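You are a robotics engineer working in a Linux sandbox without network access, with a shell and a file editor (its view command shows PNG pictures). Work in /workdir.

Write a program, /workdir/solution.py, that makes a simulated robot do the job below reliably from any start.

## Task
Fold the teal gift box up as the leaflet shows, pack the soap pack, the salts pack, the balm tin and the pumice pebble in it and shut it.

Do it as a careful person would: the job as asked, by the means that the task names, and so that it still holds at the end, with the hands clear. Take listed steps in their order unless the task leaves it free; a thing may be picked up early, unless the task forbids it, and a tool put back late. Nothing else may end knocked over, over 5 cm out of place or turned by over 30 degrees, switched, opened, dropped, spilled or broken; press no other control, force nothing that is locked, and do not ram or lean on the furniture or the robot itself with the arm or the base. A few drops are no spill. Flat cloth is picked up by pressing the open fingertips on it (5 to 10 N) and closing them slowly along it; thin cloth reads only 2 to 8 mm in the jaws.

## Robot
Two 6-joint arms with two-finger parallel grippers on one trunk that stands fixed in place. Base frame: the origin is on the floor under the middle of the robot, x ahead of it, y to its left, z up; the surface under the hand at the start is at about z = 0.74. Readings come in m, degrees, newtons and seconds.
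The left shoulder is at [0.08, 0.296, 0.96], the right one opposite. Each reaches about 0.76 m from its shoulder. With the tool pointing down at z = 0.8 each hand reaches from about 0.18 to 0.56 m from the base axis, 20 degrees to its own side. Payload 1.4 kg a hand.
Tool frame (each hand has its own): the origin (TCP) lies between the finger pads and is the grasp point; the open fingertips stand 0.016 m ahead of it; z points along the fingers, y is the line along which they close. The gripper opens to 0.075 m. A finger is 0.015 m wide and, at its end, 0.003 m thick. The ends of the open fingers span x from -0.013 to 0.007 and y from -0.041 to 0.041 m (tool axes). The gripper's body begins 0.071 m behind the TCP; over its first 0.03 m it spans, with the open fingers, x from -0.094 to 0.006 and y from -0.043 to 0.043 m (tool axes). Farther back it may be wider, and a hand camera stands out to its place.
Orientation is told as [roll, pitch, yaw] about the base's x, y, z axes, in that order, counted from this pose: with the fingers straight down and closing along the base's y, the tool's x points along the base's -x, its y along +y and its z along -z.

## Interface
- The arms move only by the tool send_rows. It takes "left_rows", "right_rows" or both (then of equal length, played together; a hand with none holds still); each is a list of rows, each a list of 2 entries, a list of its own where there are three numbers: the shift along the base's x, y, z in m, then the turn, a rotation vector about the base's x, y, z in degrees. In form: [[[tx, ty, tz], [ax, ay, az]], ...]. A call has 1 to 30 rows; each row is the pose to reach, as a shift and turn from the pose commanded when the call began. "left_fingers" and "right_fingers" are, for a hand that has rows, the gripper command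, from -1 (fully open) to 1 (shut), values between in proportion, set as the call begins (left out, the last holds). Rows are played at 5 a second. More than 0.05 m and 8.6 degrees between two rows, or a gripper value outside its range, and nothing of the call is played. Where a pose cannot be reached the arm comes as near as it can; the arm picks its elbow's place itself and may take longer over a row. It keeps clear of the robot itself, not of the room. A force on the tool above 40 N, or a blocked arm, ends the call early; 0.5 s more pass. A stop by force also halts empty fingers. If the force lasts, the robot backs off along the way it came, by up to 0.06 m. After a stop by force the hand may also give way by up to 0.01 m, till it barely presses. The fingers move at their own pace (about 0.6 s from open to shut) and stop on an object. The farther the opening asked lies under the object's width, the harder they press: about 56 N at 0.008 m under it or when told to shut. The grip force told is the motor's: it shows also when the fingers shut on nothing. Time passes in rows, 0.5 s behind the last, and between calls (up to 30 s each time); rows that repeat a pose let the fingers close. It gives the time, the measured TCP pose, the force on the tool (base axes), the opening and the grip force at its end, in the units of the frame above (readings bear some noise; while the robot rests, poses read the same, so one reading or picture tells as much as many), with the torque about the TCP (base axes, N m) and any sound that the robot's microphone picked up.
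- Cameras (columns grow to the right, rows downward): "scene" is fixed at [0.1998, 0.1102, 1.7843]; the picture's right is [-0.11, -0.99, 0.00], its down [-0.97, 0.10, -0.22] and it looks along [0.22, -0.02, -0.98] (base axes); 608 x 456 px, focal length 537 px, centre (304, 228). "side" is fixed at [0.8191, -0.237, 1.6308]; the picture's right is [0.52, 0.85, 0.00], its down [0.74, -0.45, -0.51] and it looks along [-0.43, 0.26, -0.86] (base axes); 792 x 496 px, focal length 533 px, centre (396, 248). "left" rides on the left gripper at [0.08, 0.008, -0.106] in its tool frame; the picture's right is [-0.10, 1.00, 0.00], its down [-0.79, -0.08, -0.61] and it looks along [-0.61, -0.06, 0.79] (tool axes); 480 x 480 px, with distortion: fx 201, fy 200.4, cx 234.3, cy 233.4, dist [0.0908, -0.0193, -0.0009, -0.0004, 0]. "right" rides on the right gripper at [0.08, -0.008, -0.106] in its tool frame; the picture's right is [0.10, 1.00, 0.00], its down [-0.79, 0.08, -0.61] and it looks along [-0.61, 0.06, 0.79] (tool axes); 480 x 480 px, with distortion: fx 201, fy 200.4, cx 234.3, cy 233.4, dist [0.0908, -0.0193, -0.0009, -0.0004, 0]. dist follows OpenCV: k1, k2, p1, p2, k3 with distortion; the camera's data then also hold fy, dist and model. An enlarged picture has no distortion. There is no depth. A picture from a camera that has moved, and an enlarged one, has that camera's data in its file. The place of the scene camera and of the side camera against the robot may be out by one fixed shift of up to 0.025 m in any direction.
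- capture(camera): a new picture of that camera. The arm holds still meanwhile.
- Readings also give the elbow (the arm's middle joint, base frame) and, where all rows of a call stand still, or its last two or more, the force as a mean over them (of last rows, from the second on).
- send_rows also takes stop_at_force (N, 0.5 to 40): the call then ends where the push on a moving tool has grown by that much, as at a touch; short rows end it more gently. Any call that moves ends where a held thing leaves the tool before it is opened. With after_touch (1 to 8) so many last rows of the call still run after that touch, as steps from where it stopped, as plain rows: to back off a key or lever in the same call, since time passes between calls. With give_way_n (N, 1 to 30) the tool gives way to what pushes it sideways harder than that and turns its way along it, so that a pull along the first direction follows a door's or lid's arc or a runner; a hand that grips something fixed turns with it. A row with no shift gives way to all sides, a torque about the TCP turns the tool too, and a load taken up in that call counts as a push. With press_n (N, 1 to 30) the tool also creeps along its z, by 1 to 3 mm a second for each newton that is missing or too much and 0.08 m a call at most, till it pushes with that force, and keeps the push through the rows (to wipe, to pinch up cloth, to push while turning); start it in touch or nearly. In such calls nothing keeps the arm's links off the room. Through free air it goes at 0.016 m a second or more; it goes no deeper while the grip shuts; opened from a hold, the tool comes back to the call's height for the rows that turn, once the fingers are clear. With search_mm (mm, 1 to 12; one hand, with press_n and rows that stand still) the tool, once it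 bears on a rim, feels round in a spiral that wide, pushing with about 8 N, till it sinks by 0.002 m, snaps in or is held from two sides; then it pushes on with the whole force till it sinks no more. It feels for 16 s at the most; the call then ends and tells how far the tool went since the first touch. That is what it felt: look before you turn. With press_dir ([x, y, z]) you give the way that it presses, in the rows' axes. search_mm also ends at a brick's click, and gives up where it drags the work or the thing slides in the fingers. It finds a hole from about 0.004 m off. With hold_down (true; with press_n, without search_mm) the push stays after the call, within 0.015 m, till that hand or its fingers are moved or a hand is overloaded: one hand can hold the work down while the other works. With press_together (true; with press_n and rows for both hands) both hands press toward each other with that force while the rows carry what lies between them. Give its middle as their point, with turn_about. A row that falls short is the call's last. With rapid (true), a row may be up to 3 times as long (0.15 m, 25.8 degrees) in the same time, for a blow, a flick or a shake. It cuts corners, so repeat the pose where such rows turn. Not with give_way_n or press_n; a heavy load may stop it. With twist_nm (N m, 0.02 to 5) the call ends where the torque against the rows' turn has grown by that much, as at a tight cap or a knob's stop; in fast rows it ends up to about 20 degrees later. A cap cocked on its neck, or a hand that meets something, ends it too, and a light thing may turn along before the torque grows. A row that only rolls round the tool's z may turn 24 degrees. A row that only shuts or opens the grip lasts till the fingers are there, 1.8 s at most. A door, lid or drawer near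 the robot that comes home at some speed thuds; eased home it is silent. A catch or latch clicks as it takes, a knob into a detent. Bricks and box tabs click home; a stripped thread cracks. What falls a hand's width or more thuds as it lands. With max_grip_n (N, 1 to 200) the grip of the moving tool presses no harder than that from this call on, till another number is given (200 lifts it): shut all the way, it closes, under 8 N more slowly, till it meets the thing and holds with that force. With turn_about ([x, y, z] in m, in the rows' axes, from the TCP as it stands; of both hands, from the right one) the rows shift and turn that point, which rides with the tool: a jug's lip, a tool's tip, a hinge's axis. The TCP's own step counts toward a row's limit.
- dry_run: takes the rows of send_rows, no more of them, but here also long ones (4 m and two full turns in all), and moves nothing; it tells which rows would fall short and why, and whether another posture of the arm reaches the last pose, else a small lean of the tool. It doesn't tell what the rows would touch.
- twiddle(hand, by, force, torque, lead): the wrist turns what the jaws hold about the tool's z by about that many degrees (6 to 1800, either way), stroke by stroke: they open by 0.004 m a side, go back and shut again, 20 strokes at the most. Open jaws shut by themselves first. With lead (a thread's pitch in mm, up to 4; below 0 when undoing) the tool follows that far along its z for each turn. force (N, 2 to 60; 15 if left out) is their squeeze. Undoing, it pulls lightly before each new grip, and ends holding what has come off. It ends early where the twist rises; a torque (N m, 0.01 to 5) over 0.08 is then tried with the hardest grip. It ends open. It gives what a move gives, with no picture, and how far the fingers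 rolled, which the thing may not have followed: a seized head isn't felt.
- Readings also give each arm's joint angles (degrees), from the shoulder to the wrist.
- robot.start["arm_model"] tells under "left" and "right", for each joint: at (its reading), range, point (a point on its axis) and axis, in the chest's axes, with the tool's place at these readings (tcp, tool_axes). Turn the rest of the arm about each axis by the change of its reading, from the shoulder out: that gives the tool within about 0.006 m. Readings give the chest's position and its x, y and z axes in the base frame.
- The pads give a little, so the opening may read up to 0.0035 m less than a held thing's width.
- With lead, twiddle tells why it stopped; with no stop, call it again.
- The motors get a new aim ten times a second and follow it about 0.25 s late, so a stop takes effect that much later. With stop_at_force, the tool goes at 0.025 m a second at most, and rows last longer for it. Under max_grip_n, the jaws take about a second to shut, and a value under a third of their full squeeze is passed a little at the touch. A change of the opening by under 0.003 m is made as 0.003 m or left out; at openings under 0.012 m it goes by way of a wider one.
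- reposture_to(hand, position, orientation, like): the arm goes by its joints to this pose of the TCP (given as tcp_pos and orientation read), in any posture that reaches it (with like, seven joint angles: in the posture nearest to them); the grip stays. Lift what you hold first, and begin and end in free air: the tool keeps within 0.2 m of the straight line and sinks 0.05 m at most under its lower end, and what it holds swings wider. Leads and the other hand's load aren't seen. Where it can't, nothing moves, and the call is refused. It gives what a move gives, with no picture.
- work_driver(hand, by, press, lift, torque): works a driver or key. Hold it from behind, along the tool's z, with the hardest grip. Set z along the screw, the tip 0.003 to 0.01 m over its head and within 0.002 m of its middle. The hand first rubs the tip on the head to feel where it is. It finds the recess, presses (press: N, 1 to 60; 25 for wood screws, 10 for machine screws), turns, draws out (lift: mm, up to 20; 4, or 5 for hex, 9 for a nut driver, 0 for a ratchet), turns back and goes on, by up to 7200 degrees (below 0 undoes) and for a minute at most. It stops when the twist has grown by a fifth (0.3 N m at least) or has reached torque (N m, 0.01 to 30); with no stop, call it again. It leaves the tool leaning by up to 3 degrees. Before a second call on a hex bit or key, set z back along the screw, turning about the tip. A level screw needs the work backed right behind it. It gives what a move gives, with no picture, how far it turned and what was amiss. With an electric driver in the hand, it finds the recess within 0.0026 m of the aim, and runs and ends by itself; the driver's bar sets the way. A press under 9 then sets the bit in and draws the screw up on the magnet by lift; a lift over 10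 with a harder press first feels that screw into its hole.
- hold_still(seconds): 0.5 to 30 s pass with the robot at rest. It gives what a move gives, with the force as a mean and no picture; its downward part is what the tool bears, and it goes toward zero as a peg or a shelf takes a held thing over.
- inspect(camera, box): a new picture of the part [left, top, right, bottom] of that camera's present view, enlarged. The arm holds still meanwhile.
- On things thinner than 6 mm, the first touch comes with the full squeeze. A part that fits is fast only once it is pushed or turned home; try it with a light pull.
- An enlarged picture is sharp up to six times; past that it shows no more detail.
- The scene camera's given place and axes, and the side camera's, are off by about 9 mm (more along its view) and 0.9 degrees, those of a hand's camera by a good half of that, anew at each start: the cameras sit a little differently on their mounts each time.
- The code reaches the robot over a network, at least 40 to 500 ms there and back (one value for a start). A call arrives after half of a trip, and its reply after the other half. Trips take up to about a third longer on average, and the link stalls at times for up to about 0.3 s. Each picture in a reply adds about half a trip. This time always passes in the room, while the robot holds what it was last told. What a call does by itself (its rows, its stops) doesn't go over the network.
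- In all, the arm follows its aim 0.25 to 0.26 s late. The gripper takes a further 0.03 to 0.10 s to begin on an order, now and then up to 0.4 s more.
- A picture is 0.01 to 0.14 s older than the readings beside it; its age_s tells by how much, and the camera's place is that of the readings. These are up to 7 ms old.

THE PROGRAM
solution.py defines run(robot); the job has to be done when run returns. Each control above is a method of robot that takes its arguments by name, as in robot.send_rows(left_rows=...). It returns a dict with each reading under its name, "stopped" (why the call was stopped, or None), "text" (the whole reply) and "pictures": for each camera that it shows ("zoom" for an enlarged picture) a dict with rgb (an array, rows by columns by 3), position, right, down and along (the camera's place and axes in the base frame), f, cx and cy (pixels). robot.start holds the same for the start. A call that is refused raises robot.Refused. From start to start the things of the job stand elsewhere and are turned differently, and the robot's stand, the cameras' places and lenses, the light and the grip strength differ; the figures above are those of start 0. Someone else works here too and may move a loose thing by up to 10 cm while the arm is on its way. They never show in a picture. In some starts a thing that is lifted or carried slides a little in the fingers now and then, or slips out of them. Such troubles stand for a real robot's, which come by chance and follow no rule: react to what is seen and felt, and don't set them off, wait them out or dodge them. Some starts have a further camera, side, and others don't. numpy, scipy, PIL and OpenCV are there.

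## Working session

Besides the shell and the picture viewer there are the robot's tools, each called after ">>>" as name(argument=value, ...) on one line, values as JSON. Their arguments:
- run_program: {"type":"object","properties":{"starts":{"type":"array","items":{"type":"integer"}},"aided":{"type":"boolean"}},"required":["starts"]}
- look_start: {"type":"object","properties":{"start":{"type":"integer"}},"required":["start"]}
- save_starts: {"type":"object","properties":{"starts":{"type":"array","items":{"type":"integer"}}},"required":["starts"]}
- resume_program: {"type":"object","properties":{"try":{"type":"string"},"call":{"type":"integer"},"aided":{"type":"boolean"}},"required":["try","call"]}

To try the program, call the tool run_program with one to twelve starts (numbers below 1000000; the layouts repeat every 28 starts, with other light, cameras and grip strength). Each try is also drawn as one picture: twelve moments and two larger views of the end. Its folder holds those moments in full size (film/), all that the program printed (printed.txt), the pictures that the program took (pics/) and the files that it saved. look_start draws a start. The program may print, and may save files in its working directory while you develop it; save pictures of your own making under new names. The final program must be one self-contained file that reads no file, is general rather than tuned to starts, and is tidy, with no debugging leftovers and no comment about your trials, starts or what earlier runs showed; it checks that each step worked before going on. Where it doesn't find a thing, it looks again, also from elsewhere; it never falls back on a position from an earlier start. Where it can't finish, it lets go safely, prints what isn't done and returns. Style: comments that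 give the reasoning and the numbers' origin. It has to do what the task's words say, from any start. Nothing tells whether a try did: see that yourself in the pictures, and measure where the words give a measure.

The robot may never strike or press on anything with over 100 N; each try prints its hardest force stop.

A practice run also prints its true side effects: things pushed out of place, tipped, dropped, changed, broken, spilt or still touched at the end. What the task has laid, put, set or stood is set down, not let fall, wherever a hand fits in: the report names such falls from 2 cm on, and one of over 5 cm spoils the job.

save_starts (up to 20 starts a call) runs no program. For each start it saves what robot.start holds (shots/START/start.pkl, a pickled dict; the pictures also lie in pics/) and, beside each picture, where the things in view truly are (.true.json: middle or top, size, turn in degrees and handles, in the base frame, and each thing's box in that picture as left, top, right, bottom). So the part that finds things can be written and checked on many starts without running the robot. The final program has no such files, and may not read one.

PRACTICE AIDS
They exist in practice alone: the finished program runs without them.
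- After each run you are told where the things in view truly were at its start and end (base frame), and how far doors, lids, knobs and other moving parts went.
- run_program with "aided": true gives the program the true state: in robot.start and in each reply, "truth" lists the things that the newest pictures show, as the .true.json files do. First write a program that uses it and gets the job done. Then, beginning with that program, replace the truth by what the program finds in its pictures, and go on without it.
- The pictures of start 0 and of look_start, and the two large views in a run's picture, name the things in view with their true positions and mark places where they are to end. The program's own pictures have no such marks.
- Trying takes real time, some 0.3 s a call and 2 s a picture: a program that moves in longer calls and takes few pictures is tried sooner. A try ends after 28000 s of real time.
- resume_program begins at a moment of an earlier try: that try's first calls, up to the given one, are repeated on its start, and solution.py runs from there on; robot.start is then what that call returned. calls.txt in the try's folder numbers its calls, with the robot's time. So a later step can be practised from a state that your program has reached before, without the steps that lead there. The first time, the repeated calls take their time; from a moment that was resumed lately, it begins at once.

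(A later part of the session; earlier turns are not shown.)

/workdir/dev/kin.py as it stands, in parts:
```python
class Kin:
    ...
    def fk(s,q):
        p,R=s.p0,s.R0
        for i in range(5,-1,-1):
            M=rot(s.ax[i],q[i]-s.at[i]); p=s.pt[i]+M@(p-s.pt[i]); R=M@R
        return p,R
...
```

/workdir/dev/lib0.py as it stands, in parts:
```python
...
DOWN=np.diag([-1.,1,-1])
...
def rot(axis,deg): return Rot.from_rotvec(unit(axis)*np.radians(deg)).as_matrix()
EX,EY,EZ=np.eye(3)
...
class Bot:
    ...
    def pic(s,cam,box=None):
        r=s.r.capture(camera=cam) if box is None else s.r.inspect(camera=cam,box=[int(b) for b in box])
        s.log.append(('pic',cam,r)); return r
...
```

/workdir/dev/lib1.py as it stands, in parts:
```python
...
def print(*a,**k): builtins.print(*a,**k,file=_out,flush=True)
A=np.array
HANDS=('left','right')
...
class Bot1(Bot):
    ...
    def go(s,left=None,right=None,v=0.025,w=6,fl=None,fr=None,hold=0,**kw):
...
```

```bash
cd /workdir; ls; ls dev; ls runs 2>/dev/null | tail -5; cat last.sh b1.sh
```

```text
b1.sh
dev
geo.py
last.sh
mont.py
pics
runs
shots
solution.py
start0
summ.py
D.pkl
a1.py
a2.py
a3.py
a4.py
a5.py
body.py
e1.py
e2.py
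e3.py
e4.py
e5.py
e6.py
e7.py
e8.py
flat.py
kin.py
lib0.py
lib1.py
lib2.py
030_start0
031_start0
032_start0
033_start0
034_start0
ls -d /workdir/runs/* | sort -V | tail -1
cd /workdir; cat dev/lib0.py dev/kin.py dev/body.py dev/lib1.py dev/lib2.py dev/$1.py > solution.py
if [ -n "$2" ]; then echo "STATE='$(base64 -w0 runs/$2*/mark_$3.pkl)'" >> solution.py; grep "MARK $3" runs/$2*/out.txt; fi
```

```bash
cd /workdir; cat dev/lib0.py dev/kin.py dev/body.py
```

```text
import numpy as np, json, pickle, cv2
from scipy.spatial.transform import Rotation as Rot
np.set_printoptions(precision=4,suppress=True,linewidth=200)
DOWN=np.diag([-1.,1,-1])
def unit(v): v=np.asarray(v,float); return v/np.linalg.norm(v)
def rot(axis,deg): return Rot.from_rotvec(unit(axis)*np.radians(deg)).as_matrix()
EX,EY,EZ=np.eye(3)
def rv(R): return np.degrees(Rot.from_matrix(R).as_rotvec())
TIP=np.array([0,0,0.016])
class Bot:
    def __init__(s,robot):
        s.r=robot; s.last=robot.start; s.log=[]
        s.cmd={h:s.pose(h) for h in ('left','right')}
    def pose(s,h):
        R=Rot.from_euler('xyz',s.last[h+'_orientation'],degrees=True).as_matrix()@DOWN
        return np.array(s.last[h+'_tcp_pos'])+R@TIP,R
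    def go(s,left=None,right=None,v=0.03,w=6,fl=None,fr=None,hold=0,**kw):
        P={h:p if isinstance(p,list) else [p] for h,p in (('left',left),('right',right)) if p is not None}
        m=max(len(p) for p in P.values()); seq={h:[] for h in P}; cur={h:s.cmd[h] for h in P}
        for i in range(m):
            t={h:p[min(i,len(p)-1)] for h,p in P.items()}
            n=max(1,max(int(np.ceil(max(np.linalg.norm(t[h][0]-cur[h][0])/v,np.linalg.norm(rv(t[h][1]@cur[h][1].T))/w))) for h in P))
            for h in P:
                d=Rot.from_matrix(t[h][1]@cur[h][1].T).as_rotvec()
                for k in range(1,n+1): seq[h].append((cur[h][0]+(t[h][0]-cur[h][0])*k/n,Rot.from_rotvec(d*k/n).as_matrix()@cur[h][1]))
                cur[h]=seq[h][-1]
        for h in P: seq[h]+=[seq[h][-1]]*hold
        N=len(seq[h])
        for a in range(0,N,30):
            args=dict(kw)
            for h in P:
                p0,R0=s.cmd[h]
                args[h+'_rows']=[[((p-R@TIP)-(p0-R0@TIP)).tolist(),rv(R@R0.T).tolist()] for p,R in seq[h][a:a+30]]
                s.cmd[h]=seq[h][a:a+30][-1]
            if fl is not None: args['left_fingers']=fl
            if fr is not None: args['right_fingers']=fr
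            s.last=s.r.send_rows(**args)
            s.log.append(('go',dict(s.cmd),s.last))
            if s.last['stopped']: print('STOP',s.last['stopped']); break
            for k in s.last:
                if 'sound' in k or 'heard' in k: print(k,s.last[k])
    def show(s,h,tag=''):
        p,R=s.pose(h)
        print(tag,h[0],'p',(p*1000).round(1),'err',((p-s.cmd[h][0])*1000).round(1),rv(R@s.cmd[h][1].T).round(1),'F',s.last[h+'_contact_force'])
    def pic(s,cam,box=None):
        r=s.r.capture(camera=cam) if box is None else s.r.inspect(camera=cam,box=[int(b) for b in box])
        s.log.append(('pic',cam,r)); return r
    def zoom(s,cam,p,size):
        c=s.cams[cam] if hasattr(s,'cams') else s.r.start['pictures'][cam]; d=np.asarray(p)-c['position']; z=d@c['along']
        u=d@c['right']/z*c['f']+c['cx']; v=d@c['down']/z*c['f']+c['cy']; k=size/2/z*c['f']
        return s.pic(cam,[max(0,u-k),max(0,v-k*.7),min(2*c['cx'],u+k),min(2*c['cy'],v+k*.7)])
    def save(s): pickle.dump(s.log,open('log.pkl','wb'))
def angles(r):
    o={t['name'][14:]:t['now'] for t in r['truth'] if 'now' in t and abs(t['now'])>0.5}
    for t in r['truth']:
        if t['name']=='teal gift box': o['box']=(t['centre'],t['yaw'],t['tilt'])
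    return o
def boxframe(r):
    t=[t for t in r['truth'] if t['name']=='teal gift box'][0]
    return np.array(t['centre'][:2]+[0.74]),rot(EZ,t['yaw']+180)
class Kin:
    def __init__(s,m,chest):
        k=[0,1,3,4,5,6]
        s.at=np.array(m['at'])[k]; s.rng=np.array(m['range'])[k]
        s.pt=np.array(m['point'])[k]+chest; s.ax=np.array([unit(m['axis'][i]) for i in k])
        R=Rot.from_matrix(np.array(m['tool_axes']).T).as_matrix()
        s.R0=R; s.p0=np.array(m['tcp'])+chest+R@TIP
        t=np.linalg.lstsq(np.column_stack([s.ax[4],-s.ax[5]]),s.pt[5]-s.pt[4],rcond=None)[0]
        W=s.pt[4]+t[0]*s.ax[4]; s.wrist=R.T@(W-s.p0)
        s.out=np.cross(s.ax[1],EZ); s.az0=np.degrees(np.arctan2(s.out[1],s.out[0]))
        pl=np.array([[(p-s.pt[0])@s.out,p[2]] for p in (s.pt[1],s.pt[2],s.pt[3],W)])
        s.sh=pl[0]; d=np.diff(pl,axis=0); s.L=np.linalg.norm(d,axis=1); a=np.degrees(np.arctan2(d[:,0],d[:,1]))
        s.off=(a-np.cumsum(s.at[1:4])+180)%360-180
        s.sg=np.sign(s.ax[0][2]); s.s5=np.sign(s.ax[4]@s.out); s.s6=np.sign(s.ax[5]@R[:,2])
    def fk(s,q):
        p,R=s.p0,s.R0
        for i in range(5,-1,-1):
            M=rot(s.ax[i],q[i]-s.at[i]); p=s.pt[i]+M@(p-s.pt[i]); R=M@R
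        return p,R
    def ik(s,p,R):
        W=p+R@s.wrist; d=W-s.pt[0]; az=np.arctan2(d[1],d[0]); o=np.array([np.cos(az),np.sin(az),0]); n=np.cross(EZ,o)
        z=R[:,2]; a=np.arctan2(z@o,z[2])%(2*np.pi); lean=np.arcsin(z@n)
        u=np.array([d@o,W[2]])-s.sh-s.L[2]*np.array([np.sin(a),np.cos(a)]); r=np.linalg.norm(u)
        c=(r*r-s.L[0]**2-s.L[1]**2)/(2*s.L[0]*s.L[1]); e=np.arccos(np.clip(c,-1,1))
        a2=np.arctan2(u[0],u[1])-np.arctan2(s.L[1]*np.sin(e),s.L[0]+s.L[1]*np.cos(e))
        ab=np.degrees([a2,a2+e,a])-s.off
        x0=o*np.cos(a)-EZ*np.sin(a)
        roll=np.arctan2(np.cross(x0,R[:,0])@z,x0@R[:,0])
        return np.array([s.sg*np.degrees(az),ab[0],ab[1]-ab[0],ab[2]-ab[1],90+s.s5*np.degrees(lean),s.s6*np.degrees(roll)])
    def axes(k,q):
        M=np.eye(3);t=np.zeros(3);A=[];P=[]
        for i in range(6):
            a=M@k.ax[i];p=M@k.pt[i]+t;A.append(a);P.append(p)
            r=rot(a,q[i]-k.at[i]);M=r@M;t=p+r@(t-p)
        return np.array(A),np.array(P)
def _line(a,b,r,n):
    r=np.broadcast_to(r,2); return np.column_stack([np.linspace(a,b,n),np.linspace(r[0],r[1],n)])
def hand_balls(w):
    "mm, tool frame, origin at the fingertips"
    B=[_line([-44,0,-190],[-44,0,-115],33,5),_line([-20,0,-140],[65,0,-135],8,7),[[86,0,-133,25]]]
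    for x in (-6,-44,-82): B.append(_line([x,-34,-92],[x,34,-92],13,5))
    for s in (1,-1):
        h=w/2
        B+=[_line([2,s*(h+1),-3],[1,s*(h+4),-26],(3,5),5),_line([-4,s*(h+1),-3],[-19,s*(h+4),-26],(3,5),5),
            _line([-1,s*(h+6),-34],[-8,s*(h+15),-70],(7,15),4),_line([-22,s*(h+6),-34],[-42,s*(h+15),-70],(7,15),4),[[-75,s*(h+15),-77,13]]]
    return np.vstack(B)/1000
def balls(K,q,w):
    a,P=K.axes(q); p,R=K.fk(q); W=p+R@K.wrist
    H=hand_balls(w); H[:,:3]=H[:,:3]@R.T+p
    o=a[4]*K.s5; f=rot(a[1],13.77)@unit(P[3]-P[2]); knee=P[3]-f*.245
    return np.vstack([H,_line(P[1],P[2],.042,6),_line(knee,P[3]-f*.04,.036,6),_line(P[3]-a[3]*.012,P[3]+a[3]*.012,.039,2),
       _line(W+o*.06,W+o*.075,.036,2),_line(P[3]+o*.03,W+o*.04,.032,3)])
def gap(a,b):
    return (np.linalg.norm(a[:,None,:3]-b[None,:,:3],axis=2)-a[:,None,3]-b[None,:,3]).min()
def bar_gap(a):
    a=a[a[:,0]>-1]; n=len(hand_balls(0)); a=np.vstack([a[:n],a[n+9:]])
    d=np.maximum(np.abs(a[:,:3]-[0,0,.868])-[.14,.42,.025],0); return (np.linalg.norm(d,axis=1)-a[:,3]).min()
```

```bash
cd /workdir; cat dev/lib1.py dev/lib2.py dev/flat.py
```

```text
_out=open('out.txt','w')
import builtins
def print(*a,**k): builtins.print(*a,**k,file=_out,flush=True)
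A=np.array
HANDS=('left','right')
KP=A([80,80,80,10,10,10.]); DB=A([.42,1.5,.8,1.,.85,.8]); BIAS=A([0,.2,.1,0,0,0])
OFF0={'left':2*A([-0.1,0.6,-0.9,1.2,0.2,-0.8]),'right':2*A([0.1,-0.2,0.4,-0.4,0.3,-1.2])}
def tool(z,x=None,y=None):
    z=unit(z)
    if x is None: x=np.cross(y,z)
    x=unit(A(x)-z*(z@x)); return np.column_stack([x,np.cross(z,x),z])
def lean(az,t):
    az,t=np.radians([az,t]); return A([np.cos(az)*np.sin(t),np.sin(az)*np.sin(t),-np.cos(t)])
class Bot1(Bot):
    def __init__(s,robot):
        s.r=robot; s.last=robot.start; s.log=[]; s.cams=robot.start['pictures']
        s.K={h:Kin(robot.start['arm_model'][h],A(robot.start['chest position'])) for h in HANDS}
        s.cmd={h:s.pose(h) for h in HANDS}; s.off=OFF0
        s.qc={h:s.K[h].ik(*s.cmd[h]) for h in HANDS}; s.qd=dict(s.qc); s.sg={h:np.zeros(6) for h in HANDS}
        s.des={h:s.K[h].fk(s.qc[h]+s.off[h]) for h in HANDS}
    def q(s,h): return A(s.last[h+'_joint angles'])[[0,1,3,4,5,6]]
    def true(s,h): return s.K[h].fk(s.q(h)+s.off[h])
    def W(s,p,R,F=(0,0,0),at=None): return s.C+s.B@A(p)/1000,s.B@R,np.r_[s.B@A(F,float),np.zeros(3) if at is None else s.B@np.cross(A(at)-A(p),F)/1000]
    def go(s,left=None,right=None,v=0.025,w=6,fl=None,fr=None,hold=0,**kw):
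        P={h:p if isinstance(p,list) else [p] for h,p in (('left',left),('right',right)) if p is not None}
        m=max(len(p) for p in P.values()); seq={h:[] for h in P}
        for i in range(m):
            t={h:(*p[min(i,len(p)-1)],np.zeros(6))[:3] for h,p in P.items()}; cur={h:(*d,np.zeros(6))[:3] for h,d in s.des.items()}
            n=max(1,max(int(np.ceil(max(np.linalg.norm(t[h][0]-cur[h][0])/v,np.linalg.norm(rv(t[h][1]@cur[h][1].T))/w,np.linalg.norm(t[h][2]-cur[h][2])/6))) for h in P))
            for k in range(1,n+1):
                qc={}
                for h in P:
                    d=Rot.from_matrix(t[h][1]@cur[h][1].T).as_rotvec(); K=s.K[h]
                    s.des[h]=(cur[h][0]+(t[h][0]-cur[h][0])*k/n,Rot.from_rotvec(d*k/n).as_matrix()@cur[h][1],cur[h][2]+(t[h][2]-cur[h][2])*k/n)
                    q=K.ik(*s.des[h][:2])-s.off[h]
                    s.sg[h]=np.clip(s.sg[h]+(q-s.qd[h])/.2,-1,1); s.qd[h]=q
                    ax,Pj=K.axes(q); c=q+DB*s.sg[h]-BIAS+np.degrees((np.cross(ax,s.des[h][0]-Pj)@s.des[h][2][:3]+ax@s.des[h][2][3:])/KP); lo=K.rng[:,0]+1; lo[2]=20; qc[h]=np.clip(c,lo,K.rng[:,1]-1)
                    if k==n and abs(qc[h]-c).max()>.5: print('LIMIT',h,q.round())
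                for sub in range(1,30):
                    ps={h:[s.K[h].fk(s.qc[h]+(qc[h]-s.qc[h])*j/sub) for j in range(sub+1)] for h in P}
                    if all(np.linalg.norm(a[0]-b[0])<.045 and np.linalg.norm(rv(a[1]@b[1].T))<8.3 for p in ps.values() for a,b in zip(p,p[1:])): break
                for h in P: seq[h]+=ps[h][1:]; s.qc[h]=qc[h]
        for h in P: seq[h]+=[seq[h][-1]]*hold
        N=len(seq[h])
        for a in range(0,N,30):
            args=dict(kw)
            for h in P:
                p0,R0=s.cmd[h]
                args[h+'_rows']=[[((p-R@TIP)-(p0-R0@TIP)).tolist(),rv(R@R0.T).tolist()] for p,R in seq[h][a:a+30]]
                s.cmd[h]=seq[h][a:a+30][-1]
            d=s.r.dry_run(**{k:v for k,v in args.items() if k.endswith('_rows')})
            if 'short' in d['text'] and not hasattr(s,'nodry'): print('DRY',d['text'][:400]); raise SystemError('dry')
            if fl is not None: args['left_fingers']=fl
            if fr is not None: args['right_fingers']=fr
            s.last=s.r.send_rows(**args)
            s.log.append(('go',dict(s.qc),s.last))
            for l in s.last['text'].split('\n'):
                if not l.startswith(('left_','right_','chest','clock','truth','stops so')) and 'joints allow' not in l: print('  >>',l[:200])
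            if s.last['stopped']:
                for h in P:
                    s.cmd[h]=s.pose(h); s.qc[h]=s.qd[h]=s.K[h].ik(*s.cmd[h]); s.des[h]=s.K[h].fk(s.qc[h]+s.off[h]); s.sg[h]=np.zeros(6)
                return
    def show(s,h,tag=''):
        p,R=s.true(h)
        print(tag,h[0],((p-s.C)@s.B*1000).round(1),'e',((p-s.des[h][0])@s.B*1000).round(1),'dq',(s.q(h)-s.qc[h]).round(1),'F',(A(s.last[h+'_contact_force'])@s.B).round(),angles(s.last))

class Count:
    def __init__(s,r): s._r=r; s.n=0; s.start=r.start
    def __getattr__(s,k):
        f=getattr(s._r,k)
        if k=='Refused': return f
        def g(**kw): s.n+=1; return f(**kw)
        return g
import base64,traceback
def mark(b,name):
    pickle.dump((b.r.n,{k:v for k,v in b.__dict__.items() if k not in('r','log')}|{'K':{h:k.__dict__ for h,k in b.K.items()},'cams':{n:{k:v for k,v in c.items() if k!='rgb'} for n,c in b.cams.items()}}),open(f'mark_{name}.pkl','wb')); print('MARK',name,b.r.n)
def run(robot):
    robot=Count(robot)
    if 'STATE' in globals():
        b=Bot1.__new__(Bot1); robot.n,d=pickle.loads(base64.b64decode(STATE)); b.__dict__.update(d); b.r=robot; b.log=[]
        for h in HANDS: k=Kin.__new__(Kin); k.__dict__.update(b.K[h]); b.K[h]=k
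    else: b=Bot1(robot); b.C,b.B=boxframe(robot.start)
    try: main(b)
    except Exception: print(traceback.format_exc()[-400:])
    b.save()

def fin(p,R,y): return A(p,float)-R[:,1]*y,R

def margin(K,q): return min((q-K.rng[:,0]-[0,0,24,0,15,0]).min(),(K.rng[:,1]-q-[0,0,0,0,15,0]).min())
def best(b,h,p,others,w=0,wo=75,leans=(0,15,30,45),pref=.15):
    o='left' if h=='right' else 'right'
    O=np.vstack([balls(b.K[o],b.K[o].ik(*x[:2]),wo) for x in others]); res=[]
    for ln in leans:
        for az in (range(0,360,20) if ln else [0]):
            for ro in range(0,360,30):
                R=tool(lean(az,ln),x=lean(ro,90)); q=b.K[h].ik(*b.W(p,R)[:2]); m=margin(b.K[h],q)
                if m<6: continue
                Bl=balls(b.K[h],q,w); g=min(gap(Bl,O),bar_gap(Bl)+.02)*1000
                if Bl[12,2]<.74+.08: continue
                res.append((min(g,60)-pref*ln+min(m,20)*.3,ln,az,ro,g))
    r=max(res); print('best',np.round(r)); return tool(lean(r[2],r[1]),x=lean(r[3],90))
def fw(w): return float(np.clip(1-2*w/75,-1,1))
def sd(x): return np.sin(np.radians(x))
def cd(x): return np.cos(np.radians(x))
def ang(b,*names):
    return {t['name'][14:]:t['now'] for t in b.last['truth'] if 'now' in t and (t['name'][14:] in names or abs(t['now'])>1)}
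class Rock:
    def __init__(s,b,h,crease,out,xs,a=22,P=24):
        s.b=b;s.h=h;s.out=A(out,float);s.c=A(crease,float);s.I=s.c-s.out*a+[0,0,3];s.al=np.cross(EZ,s.out)*xs;s.P=P;s.f='f'+h[0]
    def pose(s,t,w,F=None,dz=0):
        F=s.P if F is None else F
        u=s.out*cd(t)+EZ*sd(t); z=s.out*sd(t)-EZ*cd(t)
        return s.b.W(s.I+u*w/2+[0,0,dz],tool(z,x=s.al),[0,0,-F],s.I+[0,0,dz]+(u*w*.35 if t<0 else 0))
    def go(s,p,g=None,tag='',**kw):
        if g is not None: kw[s.f]=fw(g)
        s.b.go(**{s.h:p},**kw); s.w=s.b.last[s.h+'_gripper_width']*1000
        if tag: s.show(tag)
    def show(s,tag):
        b=s.b; p,R=b.true(s.h); C,B=boxframe(b.last); y=R[:,1]*np.sign(R[:,1]@B@s.out); s.w=b.last[s.h+'_gripper_width']*1000
        print(tag,'T%.1f w %.1f g %.0f t %.1f'%(b.last['clock'],s.w,b.last[s.h+'_gripper_force'],np.degrees(np.arcsin(y[2]))),'I',((p-C)@B*1000-y@B*s.w/2).round(1),'F',(A(b.last[s.h+'_contact_force'])@B).round(),ang(b),C[:2])
    def down(s):
        s.go(s.pose(-3,75,0,30),75); s.go([s.pose(-3,75,0),s.pose(-3,75)],v=.012)
    def stroke(s,t,t0=0,G=20,g=0,dw=0):
        s.go(s.pose(t0,70),g,max_grip_n=G,hold=3,tag='pinch'); w=s.w
        s.go(s.pose(t,w-dw),w=3,tag='t%d'%t)
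    def back(s,t): s.go([s.pose(t,75),s.pose(t,75),s.pose(0,75)],75,tag='back')
    def up(s): s.go([s.pose(0,75,0),s.pose(10,75,0,55)],tag='up')
    def face(s,th,r=8,F=3,t=None,M=0,dn=0):
        t=th-90 if t is None else t
        p=s.c+[0,0,1.5]+(s.out*cd(th)+EZ*sd(th))*r+(s.out*cd(t)+EZ*sd(t))*dn
        P,R,Wr=s.b.W(p,tool(s.out*sd(t)-EZ*cd(t),x=s.al),[0,0,-F]); Wr[3:]+=s.b.B@np.cross(s.out,EZ)*M
        return P,R,Wr
HALF=[(0,191),(40,191),(40,193.7),(72,193.7),(72,191),(96,191),(99,146.5),(99,139.5),(103.5,139.5),(105,146.8),(137.5,146.8),(148,128),(148,88.3),(149.5,88.3),(149.5,-88.3),(148,-88.3),(148,-124),(137.5,-142.7),(105,-142.7),(97.5,-145.5),(108,-149),(124,-167),(136.3,-190),(136.3,-291),(97.4,-305.5),(97,-312.6),(91.3,-313.5),(79.6,-352.4),(0,-352.4)]
def outline(step=6):
    P=[];N=[];I=[]
    for sg in (1,-1):
        for i,(a,b) in enumerate(zip(HALF,HALF[1:])):
            a=np.array(a,float);b=np.array(b,float);L=np.linalg.norm(b-a)
            if L<15: continue
            n=int((L-6)/step)+1; t=(b-a)/L
            for s in np.linspace(3,L-3,n):
                p=a+t*s; P.append([sg*p[0],p[1],3]); N.append([-t[1]*sg,t[0],0]); I.append(i)
    return np.array(P)/1000,np.array(N),np.array(I)
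def camR(c): return Rot.from_matrix(np.column_stack([c['right'],c['down'],c['along']])).as_matrix()
def proj(c,Pc):
    z=np.maximum(Pc[...,2],1e-3); x=Pc[...,0]/z;y=Pc[...,1]/z
    if 'dist' in c and c['dist'] is not None:
        k1,k2,p1,p2,k3=c['dist']; r=np.minimum(x*x+y*y,3.5); g=1+k1*r+k2*r*r
        x,y=x*g+2*p1*x*y+p2*(r+2*x*x),y*g+p1*(r+2*y*y)+2*p2*x*y
    return np.stack([x*c['f']+c['cx'],y*c.get('fy',c['f'])+c['cy']],-1)-0.5
def samp(im,uv): return cv2.remap(im,uv[...,0].astype('f4'),uv[...,1].astype('f4'),cv2.INTER_LINEAR,borderValue=np.nan)
from scipy.optimize import least_squares
def fitflat(c,C,B,pos,R):
    rgb=c['rgb'].astype('f4'); t=(rgb[...,1]+rgb[...,2])/2-rgb[...,0]; tn=t/(rgb.sum(-1)/3+20)
    P,N,I=outline(); P=P@B.T+C; N=N@B.T
    for w in (40,25,12,6,4,4):
        Pc=(P-pos)@R; uv=proj(c,Pc); T=np.cross(EZ,N); d=proj(c,(P+T*1e-3-pos)@R)-uv; n=np.stack([d[:,1],-d[:,0]],-1); n/=np.linalg.norm(n,axis=1)[:,None]+1e-9
        n*=np.sign(((proj(c,(P+N*1e-3-pos)@R)-uv)*n).sum(1))[:,None]
        s=np.arange(-w-3,w+3.1,.5); U=uv[:,None]+n[:,None]*s[:,None]; a=samp(t,U); an=samp(tn,U)
        g=a[:,4:-8]-a[:,8:-4]; ok=(an[:,:-12]>.15)&(an[:,12:]<-.08); G=np.where(ok,g,0); G=np.nan_to_num(G); k=G.argmax(1); ii=np.arange(len(k))
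        good=(G[ii,k]>15)&(Pc[:,2]>.02)&(k>0)&(k<G.shape[1]-1)&(np.hypot(Pc[:,0],Pc[:,1])<1.7*Pc[:,2])
        k=np.clip(k,1,G.shape[1]-2); l,m,r=g[ii,k-1],g[ii,k],g[ii,k+1]; off=s[6:-6][k]+.5*np.nan_to_num(np.clip(.5*(l-r)/(l-2*m+r-1e-6),-1,1))
        tgt=(uv+n*off[:,None])[good]; ng=n[good]; Pg=P[good]
        def f(x): return np.r_[((proj(c,(Pg-pos-x[:3]*1e-3)@(Rot.from_rotvec(x[3:]*.01).as_matrix()@R))-tgt)*ng).sum(1),x*(.3 if w>10 else .02)]
        o=least_squares(f,np.zeros(6),loss='soft_l1',f_scale=w/10)
        pos=pos+o.x[:3]*1e-3; R=Rot.from_rotvec(o.x[3:]*.01).as_matrix()@R
    return pos,R,good.sum(),np.std(o.fun[:-6]),np.linalg.inv(o.jac.T@o.jac),I[good],o.fun[:-6]*Pc[good,2]/c['f']*1000
```

View /workdir/start0/pics/000_scene.png

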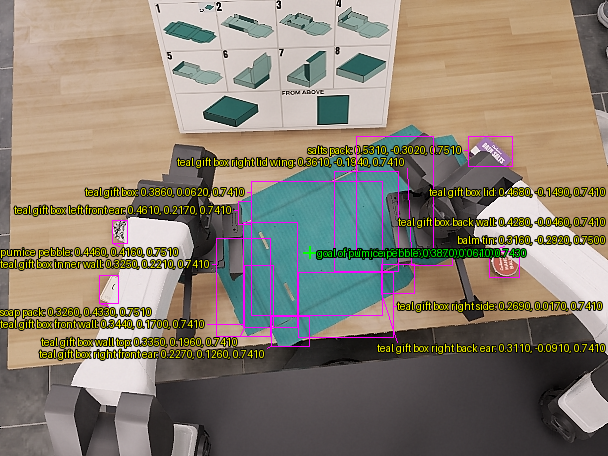

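View /workdir/start0/pics/000_side.png

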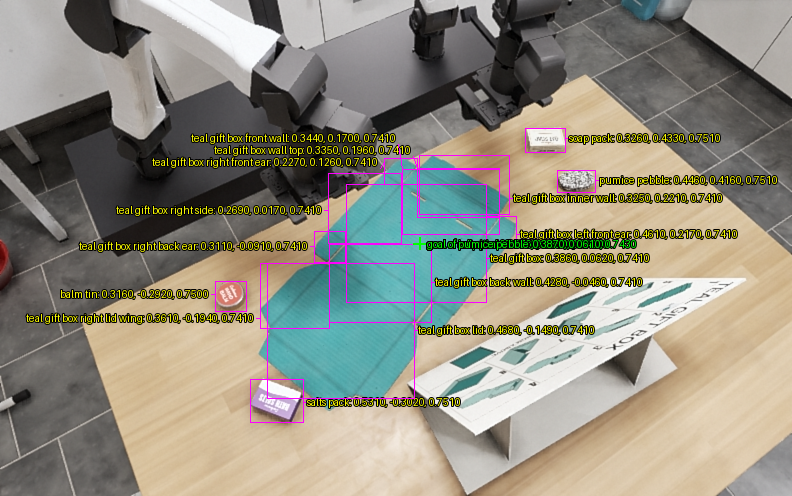

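```bash
cd /workdir; cat dev/e8.py; echo ------; cat dev/e7.py; ls runs/034_start0 runs/034_start0/film; cat shots/0/pics/*scene.true.json | head -c 3500; ls pics
```

```text
def main(b):
    b.C,b.B=boxframe(b.last)
    r=Rock(b,'left',[101.5,0,0],[1,0,0],1,a=2,P=0)
    r.go(r.pose(0,58,0,14))
    for t in (45,64):
        r.go([r.pose(0,45,0,14),r.face(90,20,0)],0,hold=1,tag='close',v=.008)
        for th in (70,90,110,90+t,110,90,70,90):
            r.go([r.face(x,20,2,M=.1) for x in np.linspace(r.th if hasattr(r,'th') else 90,th,4)[1:]],tag='t%d'%th); r.th=th; print('   ',(A(b.last['left_moment'])@b.B).round(2))
        r.go(r.pose(0,30,0,16),50,w=4,tag='open',hold=2); b.C,b.B=boxframe(b.last)
    r.up()
    mark(b,'b')
------
def main(b):
    b.go(right=(A([.25,-.3,1.]),DOWN))
    r=Rock(b,'left',[101.5,0,0],[1,0,0],1,a=12,P=22)
    r.down(); r.I=r.c+[0,0,3]
    for t0,t,g in ((-3,55,42),(0,55,36),(0,0,0)):
        r.go(r.pose(t0,g+4),g,hold=3,tag='pinch')
        r.go(r.pose(t,r.w),tag='t%d'%t)
        r.go(r.pose(t,58),58,hold=2,tag='open')
        r.go(r.pose(0,58),tag='back')
        mark(b,'s%d'%b.r.n)
    for t in (20,40,58):
        r.go(r.pose(0,3),0,hold=3,tag='close',v=.005)
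        r.go(r.pose(t,3),tag='t%d'%t)
        r.go(r.pose(t,58),58,hold=2,tag='open')
        r.go(r.pose(0,58),tag='back')
    r.up()
    mark(b,'b')
runs/034_start0:
calls.txt
film
film.png
log.pkl
mark_b.pkl
out.txt
printed.txt
solution.py

runs/034_start0/film:
00_164s.png
01_173s.png
02_173s.png
03_182s.png
04_182s.png
05_194s.png
06_194s.png
07_205s.png
08_205s.png
09_215s.png
10_215s.png
11_220s.png
{"time_s": 0.0, "things": [{"name": "teal gift box", "centre": [0.386, 0.062, 0.741], "size": [0.203, 0.183, 0.003], "yaw": -159.0, "tilt": 0, "foot_top_z": [0.74, 0.743], "box": [251, 181, 382, 315]}, {"name": "soap pack", "centre": [0.326, 0.433, 0.751], "size": [0.075, 0.05, 0.022], "yaw": -120.0, "tilt": 0, "foot_top_z": [0.74, 0.762], "box": [99, 275, 118, 303]}, {"name": "teal gift box inside", "top": [0.387, 0.061, 0.743], "size": [0.176, 0.146], "yaw": -159.0}, {"name": "salts pack", "centre": [0.531, -0.302, 0.751], "size": [0.07, 0.046, 0.022], "yaw": -141.0, "tilt": 0, "foot_top_z": [0.74, 0.762], "box": [468, 136, 512, 166]}, {"name": "balm tin", "centre": [0.316, -0.292, 0.75], "size": [0.052, 0.052, 0.021], "yaw": 1.0, "tilt": 0, "foot_top_z": [0.74, 0.761], "box": [489, 251, 519, 277]}, {"name": "pumice pebble", "centre": [0.446, 0.416, 0.751], "size": [0.074, 0.044, 0.022], "yaw": 67.0, "tilt": 0, "foot_top_z": [0.74, 0.762], "box": [112, 220, 127, 243]}, {"name": "teal gift box inner wall", "centre": [0.325, 0.221, 0.741], "handles": [[0.319, 0.235, 0.741]], "moves": "turns", "axis": [0.93, 0.36, 0.0], "pivot": [0.333, 0.199, 0.741], "now": 0.0, "shut_open": [90.0, 0.0], "box": [216, 238, 270, 336]}, {"name": "teal gift box right back ear", "centre": [0.311, -0.091, 0.741], "handles": [[0.322, -0.108, 0.741]], "moves": "turns", "axis": [-0.93, -0.36, 0.0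], "pivot": [0.3, -0.066, 0.741], "now": 0.0, "shut_open": [90.0, 0.0], "box": [381, 264, 414, 293]}, {"name": "teal gift box wall top", "centre": [0.335, 0.196, 0.741], "moves": "turns", "axis": [0.93, 0.36, 0.0], "pivot": [0.336, 0.192, 0.741], "now": -0.0, "shut_open": [90.0, 0.0], "box": [244, 265, 273, 327]}, {"name": "teal gift box front wall", "centre": [0.344, 0.17, 0.741], "moves": "turns", "axis": [0.93, 0.36, 0.0], "pivot": [0.353, 0.148, 0.741], "now": -0.0, "shut_open": [90.0, 0.0], "box": [243, 222, 297, 327]}, {"name": "teal gift box right lid wing", "centre": [0.361, -0.194, 0.741], "handles": [[0.352, -0.209, 0.741]], "moves": "turns", "axis": [-0.36, 0.93, 0.0], "pivot": [0.377, -0.184, 0.741], "now": 0.0, "shut_open": [90.0, 0.0], "box": [411, 252, 452, 265]}, {"name": "teal gift box back wall", "centre": [0.428, -0.046, 0.741], "moves": "turns", "axis": [-0.93, -0.36, 0.0], "pivot": [0.419, -0.023, 0.741], "now": -0.0, "shut_open": [90.0, 0.0], "box": [334, 171, 398, 271]}, {"name": "teal gift box right side", "centre": [0.269, 0.017, 0.741], "moves": "turns", "axis": [-0.36, 0.93, 0.0], "pivot": [0.291, 0.026, 0.741], "now": 0.0, "shut_open": [90.0, 0.0], "box": [298, 272, 393, 337]}, {"name": "teal gift box left front ear", "centre": [0.461, 0.217, 0.741], "handles": [[0.444, 0.235, 0.741]], "moves": "turns", "axis": [0.93, 0.36, 0.0], "pivot": [0.472, 0.19, 0.741], "now": -0.0, "shut_open": [90.0, 0.0], "box": [238, 201, 251, 224]}, {"name": "teal gift box right front ear", "centre": [0.227, 0.126, 0.741], "handles": [[0.223, 0.149, 0.741]], "moves": "turns", "axis": [0.93, 0.36, 0.0], "pivot": [0.237, 0.099, 0.741], "now": -0.0, "shut_open": [90.0, 0.0], "box": [271, 316, 309, 346]}, {"name": "teal gift box lid", "centre": [0.468, -0.149, 0.741],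 "moves": "turns", "axis": [-0.93, -0.36, 0.0], "pivot": [0.436, -0.068, 0.741], "now": 0.0, "shut_open": [90.0, 0.0], "box": [356, 136, 433, 254]}]}m.png
```

```bash
cd /workdir; cat > dev/e9.py <<'E'
import time
def main(b):
    t0=time.time()
    b.off={h:np.zeros(6) for h in HANDS}; b.des={h:b.K[h].fk(b.qc[h]) for h in HANDS}
    b.log.append(('start',None,b.last))
    b.go(left=(A([.2,.5,1.]),rot(EZ,50)@DOWN),right=(A([.2,-.5,1.]),rot(EZ,-50)@DOWN),v=.04,w=8)
    b.pic('scene')
    b.go(left=(A([.36,.2,.95]),rot(EZ,-20)@DOWN),right=(A([.36,-.2,.95]),rot(EZ,20)@DOWN),v=.04,w=8)
    b.pic('left');b.pic('right')
    b.go(left=(A([.40,.3,.93]),rot(EZ,0)@DOWN),right=(A([.40,-.3,.93]),rot(EZ,0)@DOWN),v=.04,w=8)
    b.pic('left');b.pic('right')
    builtins.print(t0,time.time(),b.last['clock'])
E
./b1.sh e9
```

```text
(no output)
```

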